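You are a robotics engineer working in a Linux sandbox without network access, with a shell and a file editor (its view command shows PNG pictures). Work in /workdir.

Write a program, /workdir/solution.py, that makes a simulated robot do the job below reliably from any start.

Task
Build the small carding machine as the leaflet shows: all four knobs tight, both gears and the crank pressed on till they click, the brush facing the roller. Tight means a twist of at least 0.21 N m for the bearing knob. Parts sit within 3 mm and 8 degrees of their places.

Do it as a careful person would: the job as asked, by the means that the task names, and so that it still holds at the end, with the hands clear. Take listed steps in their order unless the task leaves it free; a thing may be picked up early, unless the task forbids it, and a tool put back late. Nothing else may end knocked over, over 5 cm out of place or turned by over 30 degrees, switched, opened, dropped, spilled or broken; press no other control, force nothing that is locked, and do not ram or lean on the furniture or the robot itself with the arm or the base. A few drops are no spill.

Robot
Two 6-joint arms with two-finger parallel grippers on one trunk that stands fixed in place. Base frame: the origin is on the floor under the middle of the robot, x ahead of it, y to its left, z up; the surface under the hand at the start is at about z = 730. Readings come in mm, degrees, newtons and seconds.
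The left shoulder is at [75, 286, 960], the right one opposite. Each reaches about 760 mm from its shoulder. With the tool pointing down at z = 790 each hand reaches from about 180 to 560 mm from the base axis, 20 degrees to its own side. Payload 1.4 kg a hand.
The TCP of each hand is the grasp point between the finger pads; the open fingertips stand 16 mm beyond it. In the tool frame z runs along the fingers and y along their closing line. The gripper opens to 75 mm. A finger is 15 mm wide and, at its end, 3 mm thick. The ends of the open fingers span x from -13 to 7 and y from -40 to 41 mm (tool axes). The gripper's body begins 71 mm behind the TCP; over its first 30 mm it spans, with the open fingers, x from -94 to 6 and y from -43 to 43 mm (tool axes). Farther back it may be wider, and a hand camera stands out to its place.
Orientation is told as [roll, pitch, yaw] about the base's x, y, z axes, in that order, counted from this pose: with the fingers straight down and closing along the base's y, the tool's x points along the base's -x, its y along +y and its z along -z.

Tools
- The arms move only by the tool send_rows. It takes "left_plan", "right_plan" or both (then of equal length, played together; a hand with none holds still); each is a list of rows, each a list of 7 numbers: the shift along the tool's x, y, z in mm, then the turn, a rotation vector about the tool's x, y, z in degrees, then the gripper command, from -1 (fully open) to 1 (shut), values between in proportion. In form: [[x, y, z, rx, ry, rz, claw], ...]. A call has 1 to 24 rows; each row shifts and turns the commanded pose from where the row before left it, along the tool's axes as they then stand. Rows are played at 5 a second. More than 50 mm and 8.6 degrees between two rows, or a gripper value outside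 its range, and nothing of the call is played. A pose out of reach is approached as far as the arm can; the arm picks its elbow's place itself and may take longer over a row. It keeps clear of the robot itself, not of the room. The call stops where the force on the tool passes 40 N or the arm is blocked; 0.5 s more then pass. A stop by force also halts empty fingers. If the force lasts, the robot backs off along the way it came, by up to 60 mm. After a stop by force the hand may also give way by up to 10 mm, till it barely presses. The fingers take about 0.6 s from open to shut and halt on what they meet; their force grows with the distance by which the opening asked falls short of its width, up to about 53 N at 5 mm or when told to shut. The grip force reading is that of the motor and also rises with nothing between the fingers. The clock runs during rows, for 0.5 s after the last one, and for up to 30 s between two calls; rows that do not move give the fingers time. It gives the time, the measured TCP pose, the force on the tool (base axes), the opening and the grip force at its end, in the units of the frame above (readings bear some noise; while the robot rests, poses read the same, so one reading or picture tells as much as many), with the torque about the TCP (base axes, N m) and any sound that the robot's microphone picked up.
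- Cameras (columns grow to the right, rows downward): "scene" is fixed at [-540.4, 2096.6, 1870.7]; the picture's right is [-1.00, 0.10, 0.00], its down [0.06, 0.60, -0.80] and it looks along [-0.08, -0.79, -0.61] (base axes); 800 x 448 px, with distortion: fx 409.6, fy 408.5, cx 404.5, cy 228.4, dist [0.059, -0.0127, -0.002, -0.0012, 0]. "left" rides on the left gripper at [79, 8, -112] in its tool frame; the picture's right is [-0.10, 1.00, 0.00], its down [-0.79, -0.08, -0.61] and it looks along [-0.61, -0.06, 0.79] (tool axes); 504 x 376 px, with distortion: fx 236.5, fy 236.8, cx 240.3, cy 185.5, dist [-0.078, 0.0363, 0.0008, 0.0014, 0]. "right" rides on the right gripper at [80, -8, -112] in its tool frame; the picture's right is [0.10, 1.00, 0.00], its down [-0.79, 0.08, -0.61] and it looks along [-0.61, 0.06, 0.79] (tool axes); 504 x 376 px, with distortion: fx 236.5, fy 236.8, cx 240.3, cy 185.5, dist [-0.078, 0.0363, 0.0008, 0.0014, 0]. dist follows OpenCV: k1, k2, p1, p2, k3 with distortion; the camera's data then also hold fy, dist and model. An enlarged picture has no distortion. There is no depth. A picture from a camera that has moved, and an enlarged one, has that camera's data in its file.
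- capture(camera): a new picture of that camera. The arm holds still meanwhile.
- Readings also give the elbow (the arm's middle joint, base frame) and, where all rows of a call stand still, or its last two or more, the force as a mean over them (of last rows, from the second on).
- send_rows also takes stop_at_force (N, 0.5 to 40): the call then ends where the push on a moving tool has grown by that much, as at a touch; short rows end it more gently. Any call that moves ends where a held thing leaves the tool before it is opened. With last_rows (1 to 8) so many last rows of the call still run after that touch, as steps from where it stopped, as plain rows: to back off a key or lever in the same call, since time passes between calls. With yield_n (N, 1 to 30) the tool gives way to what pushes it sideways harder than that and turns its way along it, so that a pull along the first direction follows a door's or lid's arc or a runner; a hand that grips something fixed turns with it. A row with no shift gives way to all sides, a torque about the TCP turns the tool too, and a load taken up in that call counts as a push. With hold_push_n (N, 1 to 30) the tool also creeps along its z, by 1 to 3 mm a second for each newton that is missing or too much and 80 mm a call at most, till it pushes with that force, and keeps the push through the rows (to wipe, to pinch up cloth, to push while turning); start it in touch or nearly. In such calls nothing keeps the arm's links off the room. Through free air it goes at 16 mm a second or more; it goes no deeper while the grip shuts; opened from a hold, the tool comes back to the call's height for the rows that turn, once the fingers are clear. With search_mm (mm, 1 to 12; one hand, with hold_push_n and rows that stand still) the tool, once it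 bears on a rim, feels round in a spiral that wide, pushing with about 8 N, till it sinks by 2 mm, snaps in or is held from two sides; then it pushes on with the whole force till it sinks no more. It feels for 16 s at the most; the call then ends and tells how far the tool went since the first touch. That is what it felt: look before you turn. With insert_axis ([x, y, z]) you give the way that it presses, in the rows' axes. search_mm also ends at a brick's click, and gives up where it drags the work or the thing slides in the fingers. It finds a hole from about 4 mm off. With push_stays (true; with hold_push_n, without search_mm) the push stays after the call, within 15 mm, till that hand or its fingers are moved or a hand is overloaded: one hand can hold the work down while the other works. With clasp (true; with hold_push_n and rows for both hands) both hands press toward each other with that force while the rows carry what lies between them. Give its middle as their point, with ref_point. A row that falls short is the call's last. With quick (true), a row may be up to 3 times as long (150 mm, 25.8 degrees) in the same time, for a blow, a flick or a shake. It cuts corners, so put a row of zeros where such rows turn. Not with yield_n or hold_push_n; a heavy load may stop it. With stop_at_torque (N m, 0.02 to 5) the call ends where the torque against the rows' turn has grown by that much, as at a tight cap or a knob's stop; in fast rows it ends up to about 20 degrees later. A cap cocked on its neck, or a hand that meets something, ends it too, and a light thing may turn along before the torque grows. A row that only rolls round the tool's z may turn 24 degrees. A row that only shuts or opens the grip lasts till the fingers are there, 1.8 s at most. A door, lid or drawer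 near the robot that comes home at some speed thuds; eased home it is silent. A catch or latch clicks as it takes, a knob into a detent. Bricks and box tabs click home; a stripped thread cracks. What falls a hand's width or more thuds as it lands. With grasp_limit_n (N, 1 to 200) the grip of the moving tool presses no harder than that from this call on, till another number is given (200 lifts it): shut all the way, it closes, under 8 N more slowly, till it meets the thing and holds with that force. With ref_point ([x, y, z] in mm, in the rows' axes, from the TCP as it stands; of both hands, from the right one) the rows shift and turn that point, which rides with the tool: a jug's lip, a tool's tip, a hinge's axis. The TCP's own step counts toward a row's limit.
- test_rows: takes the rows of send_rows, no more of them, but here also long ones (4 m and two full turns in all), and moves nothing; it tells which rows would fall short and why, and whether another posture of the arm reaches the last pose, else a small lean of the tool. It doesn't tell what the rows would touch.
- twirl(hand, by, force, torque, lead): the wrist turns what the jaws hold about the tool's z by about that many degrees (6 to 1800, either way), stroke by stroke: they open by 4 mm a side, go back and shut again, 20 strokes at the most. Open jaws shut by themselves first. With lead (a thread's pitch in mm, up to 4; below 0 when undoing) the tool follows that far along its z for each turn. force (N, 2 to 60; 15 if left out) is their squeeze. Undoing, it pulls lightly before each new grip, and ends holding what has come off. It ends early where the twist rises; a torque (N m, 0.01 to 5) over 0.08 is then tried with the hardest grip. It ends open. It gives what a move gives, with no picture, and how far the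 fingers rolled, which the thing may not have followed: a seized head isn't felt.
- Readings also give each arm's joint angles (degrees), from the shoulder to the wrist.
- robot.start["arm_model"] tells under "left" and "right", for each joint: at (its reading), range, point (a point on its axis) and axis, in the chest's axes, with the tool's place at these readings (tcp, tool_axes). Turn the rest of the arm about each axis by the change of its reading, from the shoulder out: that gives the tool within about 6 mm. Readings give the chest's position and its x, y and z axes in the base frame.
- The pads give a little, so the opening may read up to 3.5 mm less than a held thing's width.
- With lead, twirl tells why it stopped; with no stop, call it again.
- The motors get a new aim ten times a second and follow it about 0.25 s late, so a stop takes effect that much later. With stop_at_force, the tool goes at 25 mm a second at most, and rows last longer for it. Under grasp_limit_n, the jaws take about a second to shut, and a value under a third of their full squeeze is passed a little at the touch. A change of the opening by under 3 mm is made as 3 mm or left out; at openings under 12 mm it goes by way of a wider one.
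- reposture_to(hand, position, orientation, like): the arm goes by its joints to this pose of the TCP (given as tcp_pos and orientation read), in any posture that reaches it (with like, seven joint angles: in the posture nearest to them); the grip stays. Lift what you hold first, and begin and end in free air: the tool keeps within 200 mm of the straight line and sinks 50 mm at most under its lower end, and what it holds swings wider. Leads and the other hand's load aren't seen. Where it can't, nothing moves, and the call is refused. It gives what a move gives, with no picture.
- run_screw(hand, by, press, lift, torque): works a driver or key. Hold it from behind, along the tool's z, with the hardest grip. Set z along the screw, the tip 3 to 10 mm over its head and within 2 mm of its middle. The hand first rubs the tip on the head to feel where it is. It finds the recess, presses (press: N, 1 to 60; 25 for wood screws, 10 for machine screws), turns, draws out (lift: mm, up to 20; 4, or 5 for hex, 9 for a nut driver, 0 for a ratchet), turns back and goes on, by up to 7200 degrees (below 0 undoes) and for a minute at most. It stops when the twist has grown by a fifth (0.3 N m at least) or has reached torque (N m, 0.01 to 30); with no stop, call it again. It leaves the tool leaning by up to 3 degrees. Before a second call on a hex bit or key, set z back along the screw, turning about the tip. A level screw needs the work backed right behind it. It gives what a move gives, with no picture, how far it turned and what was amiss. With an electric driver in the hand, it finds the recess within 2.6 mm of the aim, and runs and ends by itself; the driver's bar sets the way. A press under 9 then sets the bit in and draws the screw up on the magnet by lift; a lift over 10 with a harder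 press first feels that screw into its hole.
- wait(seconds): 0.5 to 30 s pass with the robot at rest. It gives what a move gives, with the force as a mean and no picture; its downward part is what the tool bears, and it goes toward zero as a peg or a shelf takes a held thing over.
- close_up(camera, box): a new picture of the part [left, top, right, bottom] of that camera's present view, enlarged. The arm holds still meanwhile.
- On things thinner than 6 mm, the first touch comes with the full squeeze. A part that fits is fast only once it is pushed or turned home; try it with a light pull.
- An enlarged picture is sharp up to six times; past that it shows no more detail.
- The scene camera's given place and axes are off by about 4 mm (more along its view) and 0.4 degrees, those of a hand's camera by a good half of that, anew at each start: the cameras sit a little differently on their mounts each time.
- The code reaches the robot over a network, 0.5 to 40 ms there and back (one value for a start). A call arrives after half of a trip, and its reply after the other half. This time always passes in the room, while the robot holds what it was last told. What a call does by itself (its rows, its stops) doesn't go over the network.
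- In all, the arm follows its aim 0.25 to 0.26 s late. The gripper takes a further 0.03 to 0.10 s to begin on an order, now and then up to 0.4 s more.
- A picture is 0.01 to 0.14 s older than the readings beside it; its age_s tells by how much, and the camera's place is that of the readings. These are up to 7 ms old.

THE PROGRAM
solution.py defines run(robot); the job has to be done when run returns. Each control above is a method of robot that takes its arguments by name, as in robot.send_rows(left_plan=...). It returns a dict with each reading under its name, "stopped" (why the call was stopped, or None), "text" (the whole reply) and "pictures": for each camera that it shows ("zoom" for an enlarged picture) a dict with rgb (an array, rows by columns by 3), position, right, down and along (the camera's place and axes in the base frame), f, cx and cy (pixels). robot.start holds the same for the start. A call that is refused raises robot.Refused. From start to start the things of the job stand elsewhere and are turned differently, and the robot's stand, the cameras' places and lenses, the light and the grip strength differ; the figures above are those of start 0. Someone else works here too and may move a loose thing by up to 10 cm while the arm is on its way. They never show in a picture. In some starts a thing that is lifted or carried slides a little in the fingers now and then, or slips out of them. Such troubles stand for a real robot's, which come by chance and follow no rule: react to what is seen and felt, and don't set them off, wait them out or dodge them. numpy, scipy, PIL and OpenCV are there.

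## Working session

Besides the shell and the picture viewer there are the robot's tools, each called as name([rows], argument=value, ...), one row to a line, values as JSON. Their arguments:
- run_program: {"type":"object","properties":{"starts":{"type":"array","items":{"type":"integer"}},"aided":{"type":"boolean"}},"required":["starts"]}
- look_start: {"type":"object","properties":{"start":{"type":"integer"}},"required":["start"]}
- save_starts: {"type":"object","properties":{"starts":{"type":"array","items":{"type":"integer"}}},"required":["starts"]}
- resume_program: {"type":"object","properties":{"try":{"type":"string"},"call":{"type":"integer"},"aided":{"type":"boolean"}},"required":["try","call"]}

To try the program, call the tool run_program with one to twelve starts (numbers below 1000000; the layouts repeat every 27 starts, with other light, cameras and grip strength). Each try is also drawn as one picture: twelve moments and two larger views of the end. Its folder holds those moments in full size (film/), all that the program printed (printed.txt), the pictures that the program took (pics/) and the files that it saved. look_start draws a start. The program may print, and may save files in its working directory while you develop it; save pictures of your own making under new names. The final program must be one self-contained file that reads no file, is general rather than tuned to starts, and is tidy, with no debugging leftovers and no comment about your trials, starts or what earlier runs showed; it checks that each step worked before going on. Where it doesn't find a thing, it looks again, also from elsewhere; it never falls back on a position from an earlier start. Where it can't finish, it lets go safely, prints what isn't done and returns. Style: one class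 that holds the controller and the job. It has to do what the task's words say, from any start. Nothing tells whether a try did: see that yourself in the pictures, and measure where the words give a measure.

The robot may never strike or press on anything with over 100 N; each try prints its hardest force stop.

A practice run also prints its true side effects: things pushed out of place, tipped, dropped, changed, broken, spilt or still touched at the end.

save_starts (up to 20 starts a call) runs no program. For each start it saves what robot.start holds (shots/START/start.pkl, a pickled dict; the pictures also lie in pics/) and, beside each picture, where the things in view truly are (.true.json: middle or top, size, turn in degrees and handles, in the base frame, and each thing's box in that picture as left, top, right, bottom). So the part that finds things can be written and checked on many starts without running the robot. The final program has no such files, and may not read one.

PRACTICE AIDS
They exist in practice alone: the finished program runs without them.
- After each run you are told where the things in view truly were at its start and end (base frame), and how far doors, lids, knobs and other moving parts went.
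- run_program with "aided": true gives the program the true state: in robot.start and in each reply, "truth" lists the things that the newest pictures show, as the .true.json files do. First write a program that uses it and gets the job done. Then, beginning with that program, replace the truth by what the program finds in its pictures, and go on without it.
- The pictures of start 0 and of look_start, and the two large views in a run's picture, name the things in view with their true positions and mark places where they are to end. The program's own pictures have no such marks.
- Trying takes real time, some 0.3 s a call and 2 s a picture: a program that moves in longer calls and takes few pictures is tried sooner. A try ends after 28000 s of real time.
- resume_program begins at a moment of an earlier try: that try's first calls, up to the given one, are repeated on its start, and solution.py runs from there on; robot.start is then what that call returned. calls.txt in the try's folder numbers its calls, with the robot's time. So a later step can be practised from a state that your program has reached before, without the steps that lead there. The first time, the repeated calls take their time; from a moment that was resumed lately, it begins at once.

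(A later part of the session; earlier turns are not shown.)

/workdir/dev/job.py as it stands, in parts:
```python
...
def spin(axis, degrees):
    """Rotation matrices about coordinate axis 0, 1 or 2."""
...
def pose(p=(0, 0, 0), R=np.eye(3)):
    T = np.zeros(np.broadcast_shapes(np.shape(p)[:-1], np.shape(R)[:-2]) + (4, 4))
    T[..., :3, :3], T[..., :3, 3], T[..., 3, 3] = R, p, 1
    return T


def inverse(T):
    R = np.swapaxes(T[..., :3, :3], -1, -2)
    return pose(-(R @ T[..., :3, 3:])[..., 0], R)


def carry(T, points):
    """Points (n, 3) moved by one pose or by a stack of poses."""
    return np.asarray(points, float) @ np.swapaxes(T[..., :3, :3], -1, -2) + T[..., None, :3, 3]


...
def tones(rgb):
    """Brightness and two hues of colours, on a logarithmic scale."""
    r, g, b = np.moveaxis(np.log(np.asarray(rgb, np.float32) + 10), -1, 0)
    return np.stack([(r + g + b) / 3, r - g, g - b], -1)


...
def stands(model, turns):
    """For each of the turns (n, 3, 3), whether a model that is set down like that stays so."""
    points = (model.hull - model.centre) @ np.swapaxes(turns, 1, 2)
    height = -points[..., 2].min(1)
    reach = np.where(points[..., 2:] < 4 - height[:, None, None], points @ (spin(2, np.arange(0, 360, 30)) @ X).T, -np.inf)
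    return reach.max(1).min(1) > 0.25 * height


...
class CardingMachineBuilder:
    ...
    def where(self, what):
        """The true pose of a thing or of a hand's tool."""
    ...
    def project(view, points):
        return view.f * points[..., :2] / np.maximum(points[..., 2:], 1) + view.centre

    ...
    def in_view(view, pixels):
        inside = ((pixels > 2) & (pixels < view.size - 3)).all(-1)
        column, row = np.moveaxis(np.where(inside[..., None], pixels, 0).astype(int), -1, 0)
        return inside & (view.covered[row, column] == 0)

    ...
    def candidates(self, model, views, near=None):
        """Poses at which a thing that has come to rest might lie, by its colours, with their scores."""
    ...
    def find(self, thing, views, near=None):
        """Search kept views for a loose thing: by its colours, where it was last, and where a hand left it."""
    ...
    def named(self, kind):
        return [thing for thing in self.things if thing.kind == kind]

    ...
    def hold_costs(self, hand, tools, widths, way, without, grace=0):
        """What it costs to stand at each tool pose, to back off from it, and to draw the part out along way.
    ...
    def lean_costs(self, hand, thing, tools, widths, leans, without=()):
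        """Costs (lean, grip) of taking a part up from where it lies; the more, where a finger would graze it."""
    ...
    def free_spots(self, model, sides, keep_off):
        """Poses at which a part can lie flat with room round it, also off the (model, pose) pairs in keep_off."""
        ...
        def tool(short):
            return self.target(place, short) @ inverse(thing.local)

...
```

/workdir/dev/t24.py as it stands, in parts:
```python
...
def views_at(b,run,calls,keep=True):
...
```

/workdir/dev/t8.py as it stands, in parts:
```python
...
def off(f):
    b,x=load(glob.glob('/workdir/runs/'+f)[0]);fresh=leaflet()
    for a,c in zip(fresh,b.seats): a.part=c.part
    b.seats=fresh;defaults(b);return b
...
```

View /workdir/pics/sheet.png

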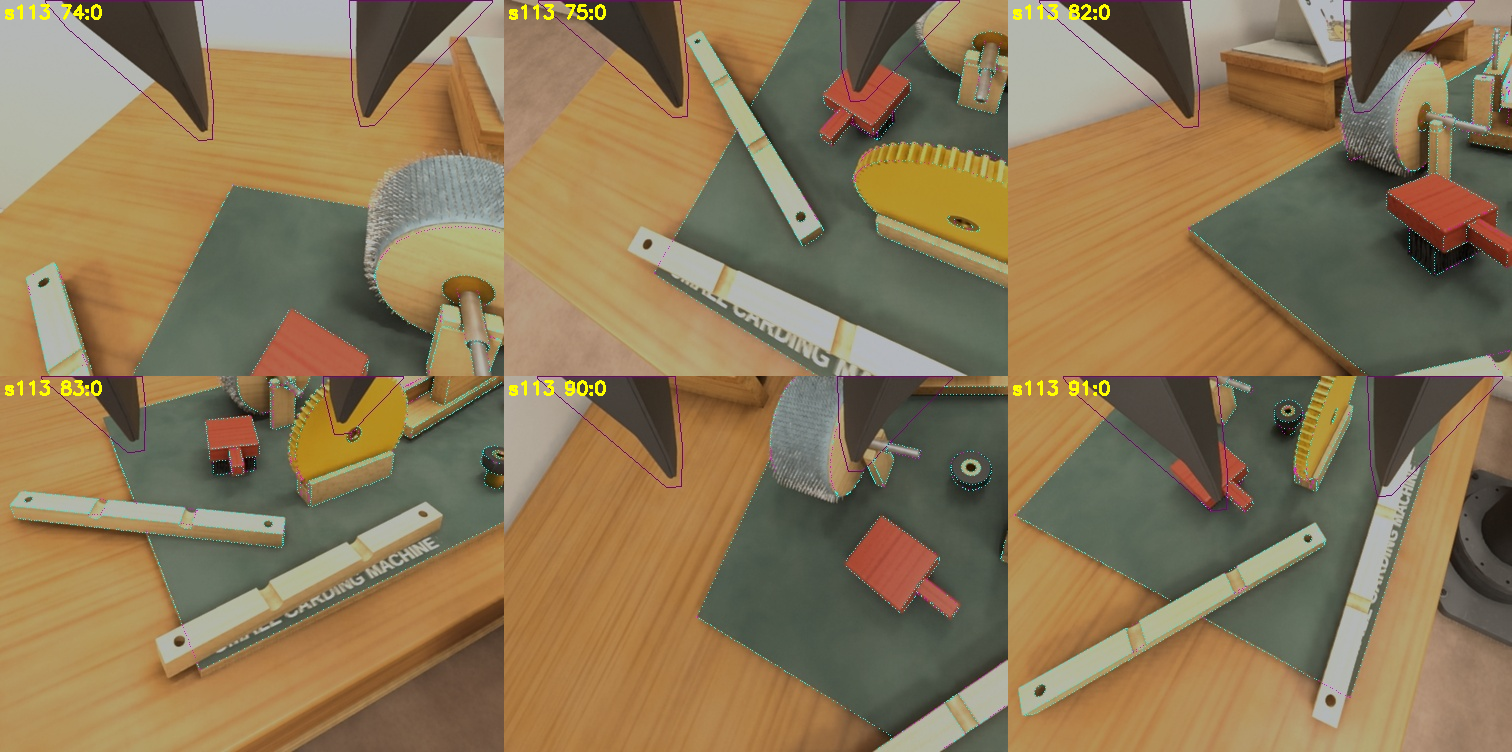

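```bash
cd /workdir; grep -n -B2 -A32 "^STUFFS" dev/src/*.py | cut -d- -f3- | cut -c1-170 | head -70; grep -n "GLARE\|SHINY" dev/src/*.py | cut -c1-200; grep -n -A8 "^def tones\|^def mismatch" dev/src/*.py | cut -c1-200; cat dev/t24.py; cat dev/t8.py | head -30
```

```text
# The tones of each stuff where it faces the light, where it is in shade, and their spread.
dev/src/b_shapes.py:4:STUFFS = {
    'board': ((4.61, -0.09, 0.15), (4.00, -0.07, 0.14), (0.25, 0.035, 0.03)),
    'bench': ((4.89, 0.35, 0.54), (4.40, 0.38, 0.56), (0.22, 0.05, 0.09)),
    'oak': ((5.09, 0.27, 0.49), (4.62, 0.34, 0.59), (0.26, 0.07, 0.07)),
    'pale': ((5.29, 0.13, 0.33), (4.71, 0.24, 0.44), (0.25, 0.065, 0.06)),
    'cream': ((5.43, 0.03, 0.18), (4.93, 0.13, 0.30), (0.22, 0.05, 0.08)),
    'brown': ((4.57, 0.36, 0.31), (3.92, 0.37, 0.39), (0.26, 0.055, 0.06)),
    'red': ((4.65, 0.84, 0.32), (4.07, 0.85, 0.40), (0.30, 0.11, 0.08)),
    'yellow': ((4.85, 0.25, 1.00), (4.61, 0.29, 1.29), (0.30, 0.07, 0.28)),
    'brass': ((4.95, 0.23, 0.80), (4.07, 0.38, 1.09), (0.36, 0.13, 0.25)),
    'black': ((4.35, 0.05, 0.06), (3.65, 0.08, 0.13), (0.36, 0.055, 0.055)),
    'steel': ((5.05, 0.08, 0.10), (4.60, 0.18, 0.27), (0.33, 0.08, 0.12)),
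    'card': ((5.02, -0.06, 0.02), (4.65, 0.01, 0.09), (0.28, 0.045, 0.045)),
    'label': ((4.50, -0.10, 0.30), (4.10, -0.22, 0.43), (0.35, 0.12, 0.10)),
    'hole': ((4.30, 0.30, 0.45), (3.30, 0.30, 0.45), (0.55, 0.20, 0.30)),
    'any': ((5.00, 0.15, 0.20), (4.20, 0.25, 0.35), (0.70, 0.30, 0.40)),
}
STUFF = {name: k for k, name in enumerate(STUFFS)}
SHINY = [STUFF['brass'], STUFF['steel']]
STUFF_TONES, STUFF_SPREAD = np.split(np.float32(list(STUFFS.values())), [2], axis=1)
UNMIX = np.float32(np.linalg.cholesky(np.linalg.inv([[1, -0.3, -0.3], [-0.3, 1, 0.55], [-0.3, 0.55, 1]])))
BOARD_COLOUR = np.array([90, 100, 85.0])


def tones(rgb):
    """Brightness and two hues of colours, on a logarithmic scale."""
    r, g, b = np.moveaxis(np.log(np.asarray(rgb, np.float32) + 10), -1, 0)
    return np.stack([(r + g + b) / 3, r - g, g - b], -1)


def mismatch(tone, stuff):
    """Squared distances of tones from a stuff in the light and in shade (the last axis)."""
    off = (tone[..., None, :] - STUFF_TONES[stuff]) / STUFF_SPREAD[stuff]
dev/src/b_shapes.py:22:SHINY = [STUFF['brass'], STUFF['steel']]
dev/src/d_state.py:14:GLARE = 205  # from this brightness on, metal shows no colour
dev/src/e_vision.py:7:                               glare=tones(GLARE * self.arms[hand].gain)[0],
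dev/src/e_vision.py:131:        inner[np.isin(line.inner, SHINY)[:, None] & (tone[:, 4 - reach:45 - reach, 0] > view.glare)] = 1
dev/src/b_shapes.py:28:def tones(rgb):
dev/src/b_shapes.py-29-    """Brightness and two hues of colours, on a logarithmic scale."""
dev/src/b_shapes.py-30-    r, g, b = np.moveaxis(np.log(np.asarray(rgb, np.float32) + 10), -1, 0)
dev/src/b_shapes.py-31-    return np.stack([(r + g + b) / 3, r - g, g - b], -1)
dev/src/b_shapes.py-32-
dev/src/b_shapes.py-33-
dev/src/b_shapes.py:34:def mismatch(tone, stuff):
dev/src/b_shapes.py-35-    """Squared distances of tones from a stuff in the light and in shade (the last axis)."""
dev/src/b_shapes.py-36-    off = (tone[..., None, :] - STUFF_TONES[stuff]) / STUFF_SPREAD[stuff]
dev/src/b_shapes.py-37-    return (np.square(off.reshape(-1, 3) @ UNMIX) @ np.ones(3, np.float32)).reshape(off.shape[:-1])
dev/src/b_shapes.py-38-
dev/src/b_shapes.py-39-
dev/src/b_shapes.py-40-def box(stuff, x, y, z, fillet=0.8, sharp=1.0):
dev/src/b_shapes.py-41-    """A box between the limits x, y, z; sharp tells how far its edges can be trusted (0: not drawn)."""
dev/src/b_shapes.py-42-    low, high = np.array([x, y, z], float).T
"""offline: rebuild views of a run at given call numbers"""
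from t8 import *
from t17 import loadp
import json
from PIL import Image
def setread(b,P,n):
    rd=dict(b.reading)
    for hand in SIDE:
        ps=[p for p in P if p['hand']==hand and p['n']<=n]
        if not ps: continue
        p=ps[-1];T=p['pose']
        rd[hand+'_tcp_pos']=T[:3,3];rd[hand+'_orientation']=Rotation.from_matrix(T[:3,:3]@DOWN.T).as_euler('xyz',degrees=True)
        rd[hand+'_joint angles']=np.insert(p['q'],2,0);rd[hand+'_width']=p['width']
    b.take_reading(rd)
def picture(run,n):
    calls=[int(l.split()[0]) for l in open('/workdir/runs/%s/calls.txt'%run) if 'close_up' in l]
    nums=sorted(int(os.path.basename(f).split('_')[0]) for f in glob.glob('/workdir/runs/%s/pics/*_zoom.png'%run))
    f='/workdir/runs/%s/pics/%03d_zoom'%(run,nums[calls.index(n)]);d=json.load(open(f+'.json'));d['rgb']=np.array(Image.open(f+'.png').convert('RGB'));return d
def views_at(b,run,calls,keep=True):
    P=loadp('/workdir/runs/%s/plays.pkl'%run);out=[]
    for n in calls:
        setread(b,P,n);pic=picture(run,n)
        hand=min(SIDE,key=lambda h:length(b.camera(h)[:3,3]-pic['position']))
        v=b.prepare_view(hand,pic)
        if keep: b.absorb([v]);b.keep(v)
        out.append(v)
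    return out
def notch2(self,thing,T,views,show=False):
    notches, total = thing.model.notches, 0.0
    for view in views if notches else ():
        camera = self.eye(view)
        points = carry(T, notches.point + np.array([0, -12, 12, -24, 24])[:, None, None] * Y)
        rays, seen = points - camera[:3, 3], carry(inverse(camera), points)
        pixels = self.project(view, seen)
        free = self.first_hits(camera[:3, 3], rays.reshape(-1, 3), without=[thing])[0].reshape(5, -1) > 1
        shown = (free & self.in_view(view, pixels))[:3].all(0)
        facing = -(notches.normal @ T[:3, :3].T * unit(rays[0])).sum(1)
        tone = tones(cv2.remap(cv2.GaussianBlur(view.rgb,(0,0),1.0), np.float32(pixels), None, cv2.INTER_LINEAR))* [1, 1.5, 1.5]
        contrast = length((tone[1:3] - tone[0])).min(0)
        plain = length(tone[3:]-tone[1:3]).min(0)
        weight = np.clip(facing * view.f / np.maximum(seen[0, :, 2], 1) - 0.25, 0, 1) * shown
        if show: print('   w%.1f contrast %.3f plain %.3f'%(weight.sum(),weight@contrast/max(weight.sum(),1e-9),weight@plain/max(weight.sum(),1e-9)),np.histogram(contrast,[0,.02,.04,.07,.1,.15,.3,9],weights=weight)[0].round(1))
        total += weight @ (np.clip((contrast-plain) / 0.12,0, 1) - 0.25)
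    return total
if __name__=='__main__':
  for run,cp,calls,near in (('054_start5','cp_near_cap.pkl',(522,524),(609,-423)),('054_start5','cp_far_cap.pkl',(452,454),(545,-388)),('054_start5','cp_near_cap_again.pkl',(590,592),(539,-50))):
    b=off(run+'/'+cp);thing=min(b.named('cap'),key=lambda t:length(carry(t.local,[t.model.centre])[0,:2]+[540,-30]-near))
    vs=views_at(b,run,calls);centre=pose(thing.model.centre)
    for R in thing.model.guises:
        t=b.try_pose(thing,b.where(thing)@centre@pose(R=R)@inverse(centre),vs,[1.5,1.5,1,3,3,1]);n=b.notch_evidence(thing,t.pose,vs)
        print(calls,'up',f1(t.pose[:3,2]),'z %.1f edges %.1f notch %.1f new %.1f'%(t.pose[2,3],t.evidence-n,n,notch2(b,thing,t.pose,vs,True)))
from tracing import *
import glob
def off(f):
    b,x=load(glob.glob('/workdir/runs/'+f)[0]);fresh=leaflet()
    for a,c in zip(fresh,b.seats): a.part=c.part
    b.seats=fresh;defaults(b);return b
if __name__=='__main__':
  b=off('044*/cp_crank.pkl')
  for k in (17,18,19):
    place=b.seats[k];thing=b.named(place.kind)[0]
    ends=b.end_costs(thing,place);st=b.start_costs(thing);g=GRIPS[place.kind]
    for h in SIDE: print(place.name,h,np.isfinite(ends[h]).sum(),ends[h].min().round(1),np.isfinite(st[h]).sum())
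    for i in range(3):
        r=b.plan(thing,st,ends);print('%.1f'%r[0].cost,*['%s w%.0f at%s z%s'%(h.hand,h.width,f1(h.tool[:3,3]),f1(h.tool[:3,2])) for h in r])
```

```bash
cd /workdir/dev; export PYTHONPATH=/workdir/dev:$PYTHONPATH; grep -n "cream\|'pale'" src/c_kit.py | cut -c1-170; cat > /tmp/w1.py <<'E'
from t24 import *
b=off('063_start113/cp_near_block.pkl')
print({h:b.arms[h].gain for h in SIDE})
vs=views_at(b,'063_start113',[356,358,360,362,372,374,376,378])
T=pose([345,410,747-0],spin(2,93))
for v in vs:
    cam=b.eye(v);pts=np.array([[345+0.05*-d,410+d,757] for d in (-140,-100,-60,-20,10)])
    px=b.project(v,carry(inverse(cam),pts));ok=b.in_view(v,px)
    print([ (np.round(v.rgb[int(p[1]),int(p[0])]/b.arms[v.hand].gain).astype(int).tolist(),tones(v.rgb[int(p[1]),int(p[0])]).round(2).tolist()) for p,o in zip(px,ok) if o])
t=[t for t in b.named('block') if t.lost][0]
P,s=b.candidates(t.model,vs);print(np.round(s[:5],2),[f1(carry(p,[t.model.centre])[0]) for p in P[:5]])
print(b.find(t,vs),t.support)
E
python3 /tmp/w1.py 2>&1 | tail -20; grep -n -i "block" /workdir/runs/063_start113/*.txt | grep -i "tru" | head -3
```

```text
14:        box('pale', (-66, -44), (-6, 16), (0, 52)),
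15:        box('pale', (-70, -40), (-140, -110), (0, 26.5)),
17:        box('pale', (-53.5, -28.5), (-297, -263), (0, 22)),
19:    shapes += [box('pale', x, (208, 300), (0, 27)) for x in ((-76.5, -71.5), (-58.5, -53.5))]
20:    shapes += [box('pale', x, (-220.5, -180), (0, 9.5)) for x in ((-66.5, -61.5), (-48.5, -43.5))]
22:        shapes.append(box('pale', x, (y - 14, y + 14), (0, z)))
23:        shapes += [box('pale', x, ends, (z, z + 6)) for ends in ((y - 14, y - 5.5), (y + 5.5, y + 14))]
24:    shapes += [rod('pale', 2, (-130, y), 7, (0, 8), sharp=0) for y in (-90, -140, -190, -240)]
34:        box('pale', (-14, 14), (-144, -116), (22, 62)),
36:        box('pale', (34, 50), (164, 180), (22, 74)),
63:    shapes = [box('cream', (-26, 26), (-56, 56), (0, 6))]
64:    shapes += [box('cream', x, (-56, 56), (6, 20)) for x in ((-26, -22), (22, 26))]
70:    return [rod('card', 0, (0, 0), radius + 4, (-24, 24), sharp=0), rod('pale', 0, (0, 0), radius, (-27, 27), fillet=1.5),
85:            rod('pale', 0, (0, 55.5), 8.2, (-42.5, -5), fillet=5, sharp=0.6)]
111:    'block': bar_model('pale', 16, 1),
129:FORECOURT = make_model([box('pale', (-145, -52), (-90, 100), (0, 80))])
132:ELBOW_ROOM = make_model([rod('pale', 2, (0, 0), 55, (-60, 100))])
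{'left': array([0.71, 0.72, 0.74]), 'right': array([0.86, 0.83, 0.85])}
[([113, 129, 104], [4.53000020980835, -0.12999999523162842, 0.17000000178813934])]
[]
[]
[([119, 135, 111], [4.579999923706055, -0.12999999523162842, 0.15000000596046448]), ([250, 244, 203], [5.179999828338623, 0.009999999776482582, 0.15000000596046448]), ([251, 246, 206], [5.190000057220459, 0.0, 0.14000000059604645]), ([250, 245, 213], [5.190000057220459, 0.0, 0.10999999940395355]), ([250, 245, 210], [5.190000057220459, 0.0, 0.11999999731779099])]
[([143, 155, 129], [4.71999979019165, -0.09000000357627869, 0.14000000059604645])]
[]
[]
[([145, 161, 134], [4.75, -0.10999999940395355, 0.14000000059604645]), ([255, 254, 237], [5.239999771118164, -0.009999999776482582, 0.03999999910593033]), ([255, 255, 247], [5.260000228881836, -0.009999999776482582, 0.0]), ([255, 255, 247], [5.260000228881836, -0.009999999776482582, 0.0]), ([255, 255, 237], [5.25, -0.009999999776482582, 0.03999999910593033])]
[1.51 1.49 1.4  1.38 1.27] ['[705.1 500.3 751.1]', '[717.0 493.4 744.8]', '[708.6 503.9 749.3]', '[709.2 533.4 748.5]', '[721.1 536.9 743.8]']
False 0.12600138650547535
/workdir/runs/063_start113/log.txt:43:  55   126  find block True 0.77 [511.7 408.8 750.0] up [-0.0 0.0 1.0]
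/workdir/runs/063_start113/log.txt:249: 313   548   find block True 0.67 [512.0 408.8 750.1] up [0.0 -0.0 1.0]
```

```bash
cd /workdir/dev; cat src/h_planning.py; sed -n 1,200p src/c_kit2.py
```

```text
    # ------------------------------------------------------------ choosing grips

    def hold_costs(self, hand, tools, widths, way, without, grace=0):
        """What it costs to stand at each tool pose, to back off from it, and to draw the part out along way.

        With grace, that many millimetres less of room will do.
        """
        stages = np.stack([tools, tools @ pose(-BACK_OFF * Z), shifted(tools, way / 2), shifted(tools, way)])
        q, room = self.joints_for(hand, stages)
        room, costs = room.min(0) + grace, np.full(len(tools), np.inf)
        body = carry(tools, [[-44, 0, -110]])[:, 0]
        left = np.flatnonzero((room > 9) & (body[:, 2] > self.where(self.bench)[2, 3] + 25))
        gap = np.full(len(tools), np.inf)
        for stage in q:
            if len(left):
                found = self.clearance(hand, stage[left], widths[left] + SPARE, without, beyond=9) + grace
                gap[left] = np.minimum(gap[left], found)
                left = left[found > 0.5]
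        if len(left):
            sight = carry(tools[left], np.linspace(self.arms[hand].mount[:3, 3], 10 * Z, 12)[:-2])
            hidden = self.gaps(sight, 0.0, without) < 2
            hidden |= distance(TRUNK, sight.reshape(-1, 3)).reshape(len(left), -1).min(1) < 15
            costs[left] = strain(room[left]) + 4 * np.exp(-gap[left] / 2.5) + 1.5 * (1 + tools[left, 2, 2]) + 6 * hidden
            costs[left] += self.dislike(tools[left])
        return costs

    def dislike(self, tools):
        """A cost of tool poses that changes with each attempt, so that a choice that failed is not made again."""
        return length(self.whim) + unit(tools[..., :3, 2] + 0.7 * tools[..., :3, 0]) @ self.whim

    def way_out(self, thing):
        """The shift that frees a part from its seat or from what stands round it."""
        T, frame = self.where(thing), self.where(self.frame)
        for place in (place for place in self.seats if place.kind == thing.kind):
            short, aside = self.offset(thing, place)
            if short.min() < place.entry and aside.max() < 4:
                return frame[:3, :3] @ place.way * (place.entry - short.min() + place.hover)
        rises = np.arange(LEAST_RISE.get(thing.kind, 15), 80, 10)
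        free = self.gaps(carry(shifted(T, np.outer(rises, Z)), thing.model.cloud), 0.0, [thing]) > 8
        return rises[free.argmax()] * Z

    def target(self, place, short=0.0):
        """Where a part belongs when it is short of its seat; gears and crank go by their roller as it lies."""
        goal = shifted(place.home, short * place.way)
        if place.axle is None:
            return self.where(self.frame) @ goal
        roller = self.seats[place.axle]
        return self.where(roller.part) @ inverse(roller.home) @ goal

    def offset(self, thing, place):
        """How far the spots of a part are short of its seat, and how far to the side of it."""
        on_frame = place.home @ inverse(self.target(place)) @ self.where(thing) @ GRIPS[thing.kind].turns
        miss = carry(on_frame, place.spots) - carry(place.home, place.spots)
        miss = miss[length(miss).max(1).argmin()]
        short = miss @ place.way
        return short, length(miss - np.outer(short, place.way))

    def seat_costs(self, hand, thing, place, tools, widths, grace=0):
        """What it costs to bring a part to its seat with each of the grips."""
        way = self.where(self.frame)[:3, :3] @ place.way * (place.entry - place.rest + place.hover)
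        return self.hold_costs(hand, self.target(place, place.rest) @ tools, widths, way, [thing], grace)

    def end_costs(self, thing, place):
        """For each hand and grip, the cost at the seat of the best grip of that family."""
        grips, costs = GRIPS[thing.kind], {}
        for hand in SIDE:
            each = self.seat_costs(hand, thing, place, grips.tool, grips.width)
            costs[hand] = np.tile(each.reshape(len(grips.turns), -1).min(0), len(grips.turns))
        return costs

    def lean_costs(self, hand, thing, tools, widths, leans, without=()):
        """Costs (lean, grip) of taking a part up from where it lies; the more, where a finger would graze it."""
        T, way, costs = self.where(thing), self.way_out(thing), []
        for lean in leans:
            leaned, wide = askew(tools, lean), widths + abs(lean) / 3
            cost = self.hold_costs(hand, T @ leaned, wide, way, [thing, *without]) + abs(lean) / 2
            fit = np.flatnonzero(np.isfinite(cost) & (lean != 0))
            for back in (0, BACK_OFF / 2, BACK_OFF) if len(fit) else ():
                centres = carry(leaned[fit] @ pose(-back * Z), hand_centres(wide[fit] + SPARE))
                gaps = distance(thing.model, centres.reshape(-1, 3)).reshape(len(fit), -1) - HAND_SPHERES[:, 3]
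                cost[fit] += np.clip(2 - gaps.min(1), 0, 5)
            costs.append(cost)
        return np.array(costs)

    def start_costs(self, thing, without=()):
        """For each hand and grip, the cost of taking a part up; askew, if there is no good square grip."""
        grips = GRIPS[thing.kind]
        for leans in (LEANS[:1], LEANS):
            costs = {hand: self.lean_costs(hand, thing, grips.tool, grips.width, leans, without).min(0) for hand in SIDE}
            if min((grips.cost + cost).min() for cost in costs.values()) < 10:
                break
        return costs

    def meeting_poses(self, thing, count):
        """Poses in the free air between the arms at which a part might change hands."""
        places = self.random.uniform([260, -110, 890], [420, 110, 1000], (count, 3))
        return pose(places, Rotation.random(count, self.random).as_matrix()) @ pose(-thing.model.centre)

    def meeting_costs(self, hand, poses, tools):
        """Costs (pose, grip) of holding a part in the air with each of the grips."""
        held = poses[:, None] @ tools
        q, room = self.joints_for(hand, held @ pose(-BACK_OFF * Z))
        room = np.minimum(room, self.joints_for(hand, held)[1])
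        crossing, folding = SIDE[hand] * held[..., 1, 2], np.maximum(q[..., 2] - 145, 0) / 3
        fit = (room > 15) & (held[..., 2, 2] < 0.35) & (crossing < 0.3)
        return np.where(fit, strain(np.maximum(room, 15)) + crossing + folding + 1, np.inf)

    @staticmethod
    def hands_apart(tools, widths, other_tools, other_widths):
        """The room between two hands on one part, open or shut, for each pair of grips."""
        tips = HAND_SPHERES[:, 3] < 7
        radii = HAND_SPHERES[:, 3] + 0.06 * (14 - HAND_SPHERES[:, 2])
        radii = np.r_[radii, radii[tips]]
        own, others = (carry(T, np.concatenate([hand_centres(w + SPARE), hand_centres(w - 2)[:, tips]], 1))
                       for T, w in ((tools, widths), (other_tools, other_widths)))
        nearest = ((cdist(centres, others.reshape(-1, 3)) - radii[:, None]).min(0) for centres in own)
        return np.array([(gaps.reshape(len(others), -1) - radii).min(1) for gaps in nearest])

    def plan(self, thing, starts, ends):
        """The cheapest run of holds (hand, tool pose on the part, width) that brings a part to its seat, if any."""
        grips, nodes = GRIPS[thing.kind], {}
        for hand in SIDE:
            noise = self.random.uniform(0, 3, len(grips.cost))
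            ranks = [np.argsort(grips.cost + cost + noise)[:count]
                     for cost, count in ((starts[hand], 45), (ends[hand], 60), (noise, 45))]
            chosen = np.unique(np.concatenate(ranks + [[(grips.cost + starts[hand] + ends[hand]).argmin()]]))
            nodes[hand] = SimpleNamespace(tool=grips.tool[chosen], width=grips.width[chosen], cost=grips.cost[chosen],
                                          start=starts[hand][chosen], end=ends[hand][chosen])
        if isinstance(thing.parent, str):
            own, width = nodes[thing.parent], self.arms[thing.parent].width
            own.tool[0], own.width[0], own.cost[0], own.start[0] = inverse(thing.local), width, 0, 0
            own.end[0] = ends['held']
        runs = {hand: [(cost, [(hand, k)]) for k, cost in enumerate(n.cost + n.start)] for hand, n in nodes.items()}
        best, links = (TOO_COSTLY, []), None
        for handovers in range(3):
            done = [(cost + end, run) for hand in SIDE for (cost, run), end in zip(runs[hand], nodes[hand].end)]
            best = min([best] + done, key=lambda item: item[0])
            if best[0] < (handovers + 1) * (HANDOVER + 4) or handovers == 2:
                break
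            links = links or self.links(thing, nodes)
            totals = {hand: np.array([cost for cost, _ in runs[OTHER[hand]]])[:, None] + links[hand] for hand in SIDE}
            runs = {hand: [(totals[hand][i, k] + nodes[hand].cost[k], runs[OTHER[hand]][i][1] + [(hand, k)])
                           for k, i in enumerate(totals[hand].argmin(0))] for hand in SIDE}
        return [SimpleNamespace(hand=hand, tool=nodes[hand].tool[k], width=nodes[hand].width[k], cost=best[0])
                for hand, k in best[1]]

    def links(self, thing, nodes):
        """For each taking hand, the cost (giver's grip, taker's grip) of a handover."""
        left, right, poses = nodes['left'], nodes['right'], self.meeting_poses(thing, 1500)
        effort = np.full((len(left.tool), len(right.tool)), np.inf)
        for a, b in zip(self.meeting_costs('left', poses, left.tool), self.meeting_costs('right', poses, right.tool)):
            effort = np.minimum(effort, a[:, None] + b)
        apart = self.hands_apart(left.tool, left.width, right.tool, right.width)
        cost = np.where(apart > 3, HANDOVER + effort + 12 * np.exp(-np.abs(apart) / 3), np.inf)
        return {'right': cost, 'left': cost.T}

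# ---------------------------------------------------------------- grips and seats

SPARE = 10  # by so much the fingers stand wider than the part before and after a grip
BACK_OFF = 32  # from so far behind the grip the hand comes in
HOVER = 12  # so far short of the first touch a part is lined up with its seat
KNOB_OPENING = 42  # the fingers swing back round a knob at this width
FIRM, GENTLE = 200, 18  # N of squeeze; a roller that is taken askew would jam in its cradle under a firm one
LEAST_RISE = {'large roller': 62, 'small roller': 25}  # by so much the drums rise till they are out of their cradles
PITCH = 1.0
TWIST = 0.35  # N m at which a knob is left; it is tight from 0.21 on
FEEL = 2.5  # N with which a part feels for its seat
STRADDLE = 12  # the fingers' width when they press a part along an axle
HOLD_DOWN = 25  # N with which one hand holds the frame down while the other presses
PUSHES = (27, 33)  # N with which a part is pressed on, till it clicks
DRAG = 6  # N with which a hand starts to draw one end of the frame
HANDOVER = 8  # what passing a part from hand to hand costs when grips are compared
TOO_COSTLY = 60  # from this cost on, a part is rather laid down nearer first
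LEANS = np.array([0, -8, 8, -16, 16, -24, 24])  # a distant part is taken askew, and rights itself between the fingers


def pinch(spot, axis, width, depths, cost=0.0, both_ways=False, aside=0):
    """Grips that close along a coordinate axis on a spot, from all round; it lies at x = aside, z = depth in the tool."""
    square = np.roll(np.eye(3), axis - 1, 0)
    return [(pose(spot, square @ spin(1, pitch) @ spin(2, roll)) @ pose([-aside, 0, -depth]), width,
             cost + 0.3 * (depth - depths[0]))
            for pitch in range(0, 360, 10) for roll in (0, 180)[:1 + both_ways] for depth in depths]


def askew(tools, lean):
    """Tool poses leaned toward one finger, about the middle of the pads."""
    return tools @ pose(8 * Z, spin(0, lean)) @ pose(-8 * Z)


def make_grips(kind, turns, *pinches):
    """All grips on a part. Those that differ only by one of the part's own symmetries form a family."""
    model = MODELS[kind]
    tool, width, cost = map(np.array, zip(*itertools.chain(*pinches)))
    centres = carry(tool, hand_centres(width + 5))
    gap = distance(model, centres.reshape(-1, 3)).reshape(len(tool), -1) - HAND_SPHERES[:, 3]
    fits, count = np.flatnonzero(gap.min(1) > 1), len(turns)
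    return SimpleNamespace(tool=(turns[:, None] @ tool[fits]).reshape(-1, 4, 4), width=np.tile(width[fits], count),
                           cost=np.tile(cost[fits], count), turns=turns)


def symmetries(axis, step, flip=None):
    """Turns about an axis, and also upside down about the point flip."""
    turns = pose(R=spin(axis, np.arange(0, 360, step)))
    if flip is None:
        return turns
    return np.concatenate([turns, turns @ pose(flip, spin((axis + 1) % 3, 180)) @ inverse(pose(flip))])


def bar_grips(kind, height):
    places = [(0, 0, 18), (25, 0, 18), (55, 0, 18), (80, 0, 18), (0, 2, height), (65, 2, height), (88, 2, height)]
    return make_grips(kind, symmetries(2, 180), *[pinch((0, y, 0), axis, width, (11.5, 15), (y / 45) ** 2, True)
                                                  for y, axis, width in places])


GRIPS = {
    'block': bar_grips('block', 16),
    'cap': bar_grips('cap', 14),
    'chute': make_grips('chute', symmetries(2, 180), *[pinch((0, y, 13), 0, 52, (10,), y / 40, True) for y in (0, 22, 44)],
                        *[pinch((24, y, 15), 0, 4, (12,), 3, True) for y in (-25, 0, 25)]),
    'small roller': make_grips('small roller', symmetries(0, 20), pinch((0, 0, 0), 1, 48.5, (4, 8), 2),
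                               *[pinch((0, 0, r), 0, 60, (8,), 0, True) for r in (13.5, 16)]),
    'large roller': make_grips('large roller', symmetries(0, 20), *[pinch((0, 0, r), 0, 54, (8,), 0, True) for r in (24, 36)]),
    'washer': make_grips('washer', symmetries(2, 20, 2 * Z), pinch((0, 0, 2), 1, 21.8, (11, 13, 15)),
                         *[pinch((0, 0, 2), 1, 21.8, (15.5,), 7, aside=x) for x in (-6, 6)]),
    'knob': make_grips('knob', symmetries(2, 15), pinch((0, 0, 27), 1, 28, (8, 12)), pinch((0, 0, 9), 1, 14.6, (10,), 4),
                       pinch((0, 0, 16.5), 2, 33, (10,), 5)[:1], pinch((0, 0, 16.5), 2, 33, (14,), 6)[:1]),
    'large gear': make_grips('large gear', symmetries(0, 20, 0 * Z), pinch((0, 0, 36), 0, 10, (8,)), pinch((0, 0, 48), 0, 10, (8,), 1)),
    'small gear': make_grips('small gear', symmetries(0, 20, 0 * Z), pinch((0, 0, 0), 1, 43, (10, 13)), pinch((0, 0, 15), 0, 10, (10,))),
    'crank': make_grips('crank', symmetries(0, 360), pinch((0, 0, 0), 1, 23, (11, 13), 0, True), pinch((-1, 0, 32), 1, 13.4, (10,), 0, True),
                        pinch((-1, 0, 32), 0, 7.5, (8,), 1, True), *[pinch((x, 0, 55.5), axis, 16.4, (10,), 2, True) for x in (-20, -30) for axis in (1, 2)]),
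    'pick': make_grips('pick', symmetries(2, 15), pinch((0, 0, 36), 1, 14.2, (6, 11)), pinch((0, 0, 16), 1, 14.2, (6, 11), 1)),
    'brush': make_grips('brush', symmetries(2, 360), *[pinch((0, 0, z), 0, 48, (8, 12), 0, True) for z in (14, 38)],
                        *[pinch((x, 0, 42), 1, 15.7, (10,), 2, True) for x in (-14, 0, 14)],
                        *[pinch((0, 0, -14), axis, 10.6, (10,), 9, True) for axis in (0, 1)]),
}


# The frame is drawn along the board by its near studs.
NEAR_STUDS = np.array([[-40, 108, 0], [-40, -108, 0.0]])
STUD_GRIPS = np.array([turn @ tool for turn in symmetries(2, 20) for z in (88, 108) for tool, _, _ in pinch((0, 0, z), 1, 6, (12,))])


def seat(name, kind, place, entry, spots, way=Z, turn=np.eye(3), rest=0, axle=None, hover=HOVER):
    """A part's place on the frame. Its spots meet the frame when it is still entry short of there, along way."""
    return SimpleNamespace(name=name, kind=kind, home=pose(place, turn), entry=entry, way=way, rest=rest, axle=axle,
                           hover=hover, spots=np.array(spots, float), part=None)


def leaflet():
    """The seats in the order in which they are filled."""
    rails = {'far': 40, 'near': -40}
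    studs = {f'{rail} {end}': (x, y) for end, y in (('left', 108), ('right', -108)) for rail, x in rails.items()}
    return [
        seat('feed chute', 'chute', (0, 122.5, 48), 9, [(0, -27.5, 0), (0, 27.5, 0)]),
        *[seat(f'{rail} block', 'block', (x, 0, 74), 47, [(0, -108, -8), (0, 108, -8)]) for rail, x in rails.items()],
        seat('large roller', 'large roller', (0, -40.5, 82), 6, [(-40, 0, -5), (40, 0, -5)], hover=54),
        seat('small roller', 'small roller', (0, 40.5, 82), 6, [(-40, 0, -5), (40, 0, -5)], hover=26),
        *[seat(f'{rail} cap', 'cap', (x, 0, 89), 31, [(0, -108, -7), (0, 108, -7)]) for rail, x in rails.items()],
        *[seat(f'{stud} washer', 'washer', (*at, 96), 17, [(0, 0, 0)]) for stud, at in studs.items()],
        *[seat(f'{stud} knob', 'knob', (*at, 100), 13, [(0, 0, 0)], rest=6) for stud, at in sorted(studs.items())],
        seat('large gear', 'large gear', (-59, 40.5, 82), 10.5, [(5, 0, 0)], -X, rest=3.5, axle=4),
        seat('small gear', 'small gear', (-59, -40.5, 82), 24, [(5, 0, 0)], -X, rest=13, axle=3),
        seat('crank', 'crank', (-71, -40.5, 82), 13, [(6, 0, 0)], -X, spin(0, 180), rest=3.5, axle=3),
        seat('pick', 'pick', (42, 172, 74), 50, [(0, 0, -50)]),
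        seat('brush', 'brush', (0, -130, 62), 26, [(0, 0, -26)]),
    ]
```

```bash
cd /workdir/dev; export PYTHONPATH=/workdir/dev:$PYTHONPATH; sed -n 20,75p src/g_motion.py; cat > /tmp/w2.py <<'E'
from t24 import *
b=off('063_start126/cp_t1.pkl')
th=b.arms['left'].load;T=b.where(th);print('tool on knob',f1(inverse(th.local)[:3,3]),f1(inverse(th.local)[:3,2]),f1(inverse(th.local)[:3,1]),b.arms['left'].width,'tool z',f1(b.where('left')[:3,2]),'knob up',f1(T[:3,2]), 'y',f1(b.where('left')[:3,1]))
sides=T[None,:3,:3];print(stands(th.model,sides))
for name in ('own','all'):
    if name=='all':
        sides = Rotation.create_group('O').as_matrix()
        sides = sides[np.argsort(-(sides[:, 2] @ T[2, :3]) - 0.9 * stands(th.model, sides))[:12]]
        print(np.round(sides[:,2]@T[2,:3],1),stands(th.model,sides))
    poses=b.free_spots(th.model,sides,());tools=poses@inverse(th.local)
    print(name,len(poses),[np.isfinite(b.hold_costs('left',tools,np.full(len(tools),28.),40*Z,[th],g)).sum() for g in (-3,0,3,6)])
E
python3 /tmp/w2.py 2>&1 | tail; grep -n -A12 "^def stands" src/*.py | cut -c1-170
```

```text
            for size in (radii <= 13, radii > 13):
                chosen = np.flatnonzero(near & size)
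                if len(chosen):
                    found = distance(model, local[chosen], beyond + radii[chosen].max()) - radii[chosen]
                    gap[chosen] = np.minimum(gap[chosen], found)
        return gap.reshape(centres.shape[:-1]).min(-1)

    @staticmethod
    def arms_gap(centres, radii, other_centres, other_radii):
        """The least distance from each set of spheres (m, n, 3) to one other set."""
        gap = (cdist(centres.reshape(-1, 3), other_centres) - other_radii).min(1, initial=np.inf)
        return (gap.reshape(centres.shape[:-1]) - radii).min(-1)

    def read_shape(self, hand, q, opening=None, effort=0.0):
        """Like arm_shape, but where the robot takes the arm to be, which is what it guards itself by."""
        q = self.as_read(hand, q) + effort
        links, radii = arm_spheres(hand, q)
        centres = carry(forward(hand, q)[0], hand_centres(self.opening(hand) if opening is None else opening))
        return np.concatenate([centres, links], -2), np.r_[HAND_SPHERES[:, 3], radii]

    def own_gap(self, hand, q, opening):
        """The room between a hand and the robot itself, both as it truly stands and as the robot reads it."""
        both = np.array([q, self.as_read(hand, q)])
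        links, radii = arm_spheres(hand, both)
        bulk = HAND_SPHERES[:, 3] > 9
        centres = np.concatenate([carry(forward(hand, both)[0], hand_centres(opening)[..., bulk, :]), links[..., :1, :]], -2)
        sizes = np.r_[HAND_SPHERES[bulk, 3], radii[0]]
        trunk = distance(TRUNK, centres.reshape(-1, 3)).reshape(centres.shape[:-1]) - sizes
        upper_arm = length(centres[0, :, -21:-1, None] - links[0, :, None, -3:]) - sizes[-21:-1, None] - radii[-3:]
        return np.minimum(trunk.min((0, 2)), upper_arm.min((1, 2)))

    def clearance(self, hand, q, opening=None, without=(), with_load=False, mind_other=False, beyond=30.0):
        """The room left round an arm at each of the joint angles q (m, 6)."""
        load, opening = self.arms[hand].load, self.opening(hand) if opening is None else opening
        centres, radii = self.arm_shape(hand, q, opening)
        gap = self.own_gap(hand, q, opening)
        if load and with_load:
            cloud = carry(self.tool_at(hand, q) @ load.local, load.model.cloud)
            gap = np.minimum(gap, distance(TRUNK, cloud.reshape(-1, 3)).reshape(len(q), -1).min(1))
            centres, radii = np.concatenate([centres, cloud], 1), np.pad(radii, (0, cloud.shape[1]))
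        skipped = [*without, load] + ([] if mind_other else [self.arms[OTHER[hand]].load])
        gap = np.minimum(gap, self.gaps(centres, radii, skipped, beyond))
        if mind_other:
            other = self.arm_shape(OTHER[hand], self.joints(OTHER[hand]))
            near = (length(other[0][:, None] - centres.reshape(-1, 3)[::7]).min(1) < 170) & (other[1] > 4)
            gap = np.minimum(gap, self.arms_gap(centres, radii, other[0][near], other[1][near]) - 10)
        return gap

    def lead_out(self, hand, q):
        """The nearest joint angles, a straight move up or back from q, that leave arm and load good room."""
        T, steps = self.tool_at(hand, q), np.arange(0, 130, 8.0)
        ways = unit(np.array([Z, -T[:3, 2], Z - T[:3, 2], -X, Z - X, Z + Y, Z - Y]))
        lines, room = self.joints_for(hand, shifted(T, steps[:, None] * ways[:, None]))
        gap = self.clearance(hand, lines.reshape(-1, 6), with_load=True, mind_other=True, beyond=25).reshape(room.shape)
        narrowest = np.minimum.accumulate(np.where((room > 2) | (steps == 0), gap, -np.inf), 1)
        merit = np.minimum(gap, 24) - 0.04 * steps - 5 * np.maximum(min(gap[0, 0] - 0.7, 9) - narrowest, 0)
tool on knob [4.6 2.6 21.6] [-0.6 -0.3 0.8] [0.5 -0.9 0.0] 28.0 tool z [0.6 -0.4 -0.7] knob up [0.9 -0.5 -0.0] y [0.5 0.9 -0.0]
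[False]
own 2733 [np.int64(294), np.int64(316), np.int64(344), np.int64(369)]
[ 0.   0.   0.   0.  -0.  -0.  -0.  -0.   0.9  0.9  0.9  0.9] [ True  True  True  True  True  True  True  True False False False False]
all 2856 [np.int64(0), np.int64(0), np.int64(0), np.int64(128)]
src/b_shapes.py:151:def stands(model, turns):
src/b_shapes.py-152-    """For each of the turns (n, 3, 3), whether a model that is set down like that stays so."""
src/b_shapes.py-153-    points = (model.hull - model.centre) @ np.swapaxes(turns, 1, 2)
src/b_shapes.py-154-    height = -points[..., 2].min(1)
src/b_shapes.py-155-    reach = np.where(points[..., 2:] < 4 - height[:, None, None], points @ (spin(2, np.arange(0, 360, 30)) @ X).T, -np.inf)
src/b_shapes.py-156-    return reach.max(1).min(1) > 0.25 * height
src/b_shapes.py-157-
src/b_shapes.py-158-
src/b_shapes.py-159-def cast(model, origin, rays):
src/b_shapes.py-160-    """For rays from one origin: how many ray lengths ahead each shape is entered (inf: missed)."""
src/b_shapes.py-161-    offset = origin - model.middle
src/b_shapes.py-162-    with np.errstate(all='ignore'):
src/b_shapes.py-163-        slope = 1 / np.where(np.abs(rays) < 1e-9, 1e-9, rays)[:, None]
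```

```bash
cd /workdir/dev; export PYTHONPATH=/workdir/dev:$PYTHONPATH; sed -n 8,26p src/c_kit.py | cut -c1-150; grep -n "WEIGHTS =" -A3 src/c_kit.py; cat > /tmp/w3.py <<'E'
from t24 import *
for run in ('063_start108','063_start110','063_start116','063_start128'):
  b=off(run+'/cp_large_roller.pkl');th=b.named('large roller')[0];g=GRIPS[th.kind];T=b.where(th)
  print(run,f1(T[:3,3]),f1(T[:3,0]))
  for rise in (62,25):
    LEAST_RISE['large roller']=rise
    for hand in SIDE:
        c=b.lean_costs(hand,th,g.tool,g.width,LEANS)+g.cost
        for i,lean in enumerate(LEANS):
            ok=np.flatnonzero(np.isfinite(c[i]))
            if len(ok):
                tl=T@g.tool[ok];yaw=np.abs(tl[:,2,0]*lean);k=c[i][ok].argmin();j=(c[i][ok]+yaw).argmin()
                print('  rise',rise,hand,'lean',lean,'n',len(ok),'best %.1f z%s yaw %.0f'%(c[i][ok][k],f1(tl[k,:3,2]),yaw[k]),'| %.1f z%s yaw %.0f grip at %s'%(c[i][ok][j],f1(tl[j,:3,2]),yaw[j],f1(carry(tl[j],[8*Z])[0]-T[:3,3])))
E
python3 /tmp/w3.py 2>&1 | tail -60
```

```text
        box('bench', (-200, 600), (-570, 1000), (-45, -9), sharp=0),
        box('any', (198, 420), (-225, 238), (-9, 71), sharp=0),
        box('any', (206, 420), (-212, 212), (71, 130), sharp=0),
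        box('any', (245, 420), (-212, 212), (130, 200), sharp=0),
        box('any', (290, 420), (-212, 212), (200, 340), sharp=0),
        box('any', (-900, 600), (-700, -620), (-700, 900), sharp=0),
        box('pale', (-66, -44), (-6, 16), (0, 52)),
        box('pale', (-70, -40), (-140, -110), (0, 26.5)),
        box('hole', (-61, -49), (-131, -119), mark(26.5)),
        box('pale', (-53.5, -28.5), (-297, -263), (0, 22)),
    ]
    shapes += [box('pale', x, (208, 300), (0, 27)) for x in ((-76.5, -71.5), (-58.5, -53.5))]
    shapes += [box('pale', x, (-220.5, -180), (0, 9.5)) for x in ((-66.5, -61.5), (-48.5, -43.5))]
    for x, (y, z) in itertools.product(((44, 52), (128, 136)), ((257.5, 55), (-262.5, 25))):
        shapes.append(box('pale', x, (y - 14, y + 14), (0, z)))
        shapes += [box('pale', x, ends, (z, z + 6)) for ends in ((y - 14, y - 5.5), (y + 5.5, y + 14))]
    shapes += [rod('pale', 2, (-130, y), 7, (0, 8), sharp=0) for y in (-90, -140, -190, -240)]
    return shapes

134:WEIGHTS = dict.fromkeys(MODELS, 0.3) | {'large roller': 3.0, 'small roller': 1.1}  # N
135-
136-BOARD_HEIGHT = 739
137-FRAME_HOME = pose([95, -15, 0])
063_start108 [623.4 248.7 799.3] [1.0 0.0 -0.0]
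  rise 62 left lean -16 n 102 best 9.8 z[0.0 -0.9 -0.5] yaw 14 | 12.5 z[0.0 -0.2 -1.0] yaw 3 grip at [-1.3 31.1 18.1]
  rise 62 left lean 16 n 127 best 9.6 z[0.0 -0.5 -0.9] yaw 8 | 10.7 z[-0.0 0.0 -1.0] yaw 0 grip at [-1.3 31.1 18.1]
  rise 62 left lean -24 n 143 best 12.9 z[0.0 -0.3 -0.9] yaw 8 | 13.0 z[-0.0 0.0 -1.0] yaw 0 grip at [-0.4 12.2 33.8]
  rise 62 left lean 24 n 128 best 12.7 z[-0.0 0.0 -1.0] yaw 0 | 12.7 z[-0.0 0.0 -1.0] yaw 0 grip at [-1.3 31.1 18.1]
  rise 25 left lean -8 n 1 best 32.1 z[0.0 -0.8 -0.6] yaw 6 | 32.1 z[0.0 -0.8 -0.6] yaw 6 grip at [1.6 -35.4 6.2]
  rise 25 left lean -16 n 126 best 9.3 z[0.0 -0.6 -0.8] yaw 10 | 11.1 z[-0.0 0.0 -1.0] yaw 0 grip at [-0.9 23.1 27.6]
  rise 25 left lean 16 n 151 best 9.2 z[0.0 -0.3 -0.9] yaw 5 | 9.2 z[-0.0 0.0 -1.0] yaw 0 grip at [-1.3 31.1 18.1]
  rise 25 left lean -24 n 145 best 12.7 z[0.0 -0.2 -1.0] yaw 4 | 12.8 z[-0.0 0.0 -1.0] yaw 0 grip at [-0.4 12.2 33.8]
  rise 25 left lean 24 n 128 best 12.6 z[-0.0 0.0 -1.0] yaw 0 | 12.6 z[-0.0 0.0 -1.0] yaw 0 grip at [-1.3 31.1 18.1]
063_start110 [630.5 233.2 798.0] [1.0 0.0 -0.0]
  rise 62 left lean -16 n 88 best 10.1 z[0.0 -0.9 -0.5] yaw 14 | 12.9 z[0.0 -0.3 -0.9] yaw 5 grip at [-0.5 35.4 6.3]
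  rise 62 left lean 16 n 108 best 10.3 z[0.0 -0.8 -0.6] yaw 12 | 13.7 z[-0.0 0.0 -1.0] yaw 0 grip at [-0.5 35.4 6.3]
  rise 62 left lean -24 n 140 best 13.0 z[0.0 -0.3 -0.9] yaw 8 | 13.2 z[-0.0 0.0 -1.0] yaw 0 grip at [-0.1 12.3 33.8]
  rise 62 left lean 24 n 125 best 12.8 z[-0.0 0.0 -1.0] yaw 0 | 12.8 z[-0.0 0.0 -1.0] yaw 0 grip at [-0.4 31.2 18.0]
  rise 25 left lean -16 n 115 best 9.6 z[0.0 -0.6 -0.8] yaw 10 | 13.1 z[-0.0 0.0 -1.0] yaw 0 grip at [-0.4 31.2 18.0]
  rise 25 left lean 16 n 137 best 9.5 z[0.0 -0.5 -0.9] yaw 8 | 9.7 z[-0.0 0.0 -1.0] yaw 0 grip at [-0.4 31.2 18.0]
  rise 25 left lean -24 n 144 best 12.8 z[0.0 -0.3 -0.9] yaw 8 | 12.9 z[-0.0 0.0 -1.0] yaw 0 grip at [-0.1 12.3 33.8]
  rise 25 left lean 24 n 125 best 12.7 z[-0.0 0.0 -1.0] yaw 0 | 12.7 z[-0.0 0.0 -1.0] yaw 0 grip at [-0.4 31.2 18.0]
063_start116 [622.0 225.3 798.0] [1.0 0.0 -0.0]
  rise 62 left lean -16 n 93 best 9.8 z[0.0 -0.9 -0.5] yaw 14 | 11.8 z[-0.0 -0.3 -0.9] yaw 5 grip at [-0.1 35.4 6.3]
  rise 62 left lean 16 n 118 best 9.8 z[0.0 -0.5 -0.9] yaw 8 | 11.7 z[-0.0 0.0 -1.0] yaw 0 grip at [-0.1 31.2 18.0]
  rise 62 left lean -24 n 137 best 12.9 z[-0.0 -0.3 -0.9] yaw 8 | 13.1 z[-0.0 0.0 -1.0] yaw 0 grip at [0.0 12.3 33.8]
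  rise 62 left lean 24 n 130 best 12.8 z[-0.0 0.0 -1.0] yaw 0 | 12.8 z[-0.0 0.0 -1.0] yaw 0 grip at [-0.1 31.2 18.0]
  rise 25 left lean -16 n 118 best 9.4 z[0.0 -0.6 -0.8] yaw 10 | 11.9 z[-0.0 0.0 -1.0] yaw 0 grip at [-0.1 31.2 18.0]
  rise 25 left lean 16 n 147 best 9.3 z[0.0 -0.5 -0.9] yaw 8 | 9.4 z[-0.0 0.0 -1.0] yaw 0 grip at [-0.1 31.2 18.0]
  rise 25 left lean -24 n 138 best 12.8 z[-0.0 -0.2 -1.0] yaw 4 | 12.8 z[-0.0 0.0 -1.0] yaw 0 grip at [0.0 12.3 33.8]
  rise 25 left lean 24 n 130 best 12.7 z[-0.0 0.0 -1.0] yaw 0 | 12.7 z[-0.0 0.0 -1.0] yaw 0 grip at [-0.1 31.2 18.0]
063_start128 [635.1 265.6 798.4] [1.0 -0.0 -0.0]
  rise 62 left lean -16 n 17 best 27.0 z[-0.0 -0.8 -0.6] yaw 12 | 29.4 z[-0.0 -0.5 -0.9] yaw 8 grip at [-0.4 -35.4 -6.3]
  rise 62 left lean 16 n 3 best 33.1 z[-0.0 0.2 -1.0] yaw 3 | 33.1 z[-0.0 0.2 -1.0] yaw 3 grip at [0.2 31.2 -17.9]
  rise 62 left lean -24 n 137 best 13.1 z[-0.0 -0.3 -0.9] yaw 8 | 13.3 z[-0.0 0.0 -1.0] yaw 0 grip at [0.4 12.2 33.9]
  rise 62 left lean 24 n 131 best 13.0 z[-0.0 0.0 -1.0] yaw 0 | 13.0 z[-0.0 0.0 -1.0] yaw 0 grip at [0.5 31.1 18.1]
  rise 25 left lean -16 n 82 best 14.5 z[-0.0 -0.6 -0.8] yaw 10 | 17.7 z[-0.0 -0.2 -1.0] yaw 3 grip at [0.5 31.1 18.1]
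  rise 25 left lean 16 n 69 best 16.3 z[-0.0 -0.3 -0.9] yaw 5 | 17.1 z[-0.0 0.0 -1.0] yaw 0 grip at [-0.2 -31.2 17.9]
  rise 25 left lean -24 n 137 best 12.9 z[-0.0 -0.2 -1.0] yaw 4 | 12.9 z[-0.0 0.0 -1.0] yaw 0 grip at [0.4 12.2 33.9]
  rise 25 left lean 24 n 131 best 12.8 z[-0.0 0.0 -1.0] yaw 0 | 12.8 z[-0.0 0.0 -1.0] yaw 0 grip at [0.5 31.1 18.1]
```

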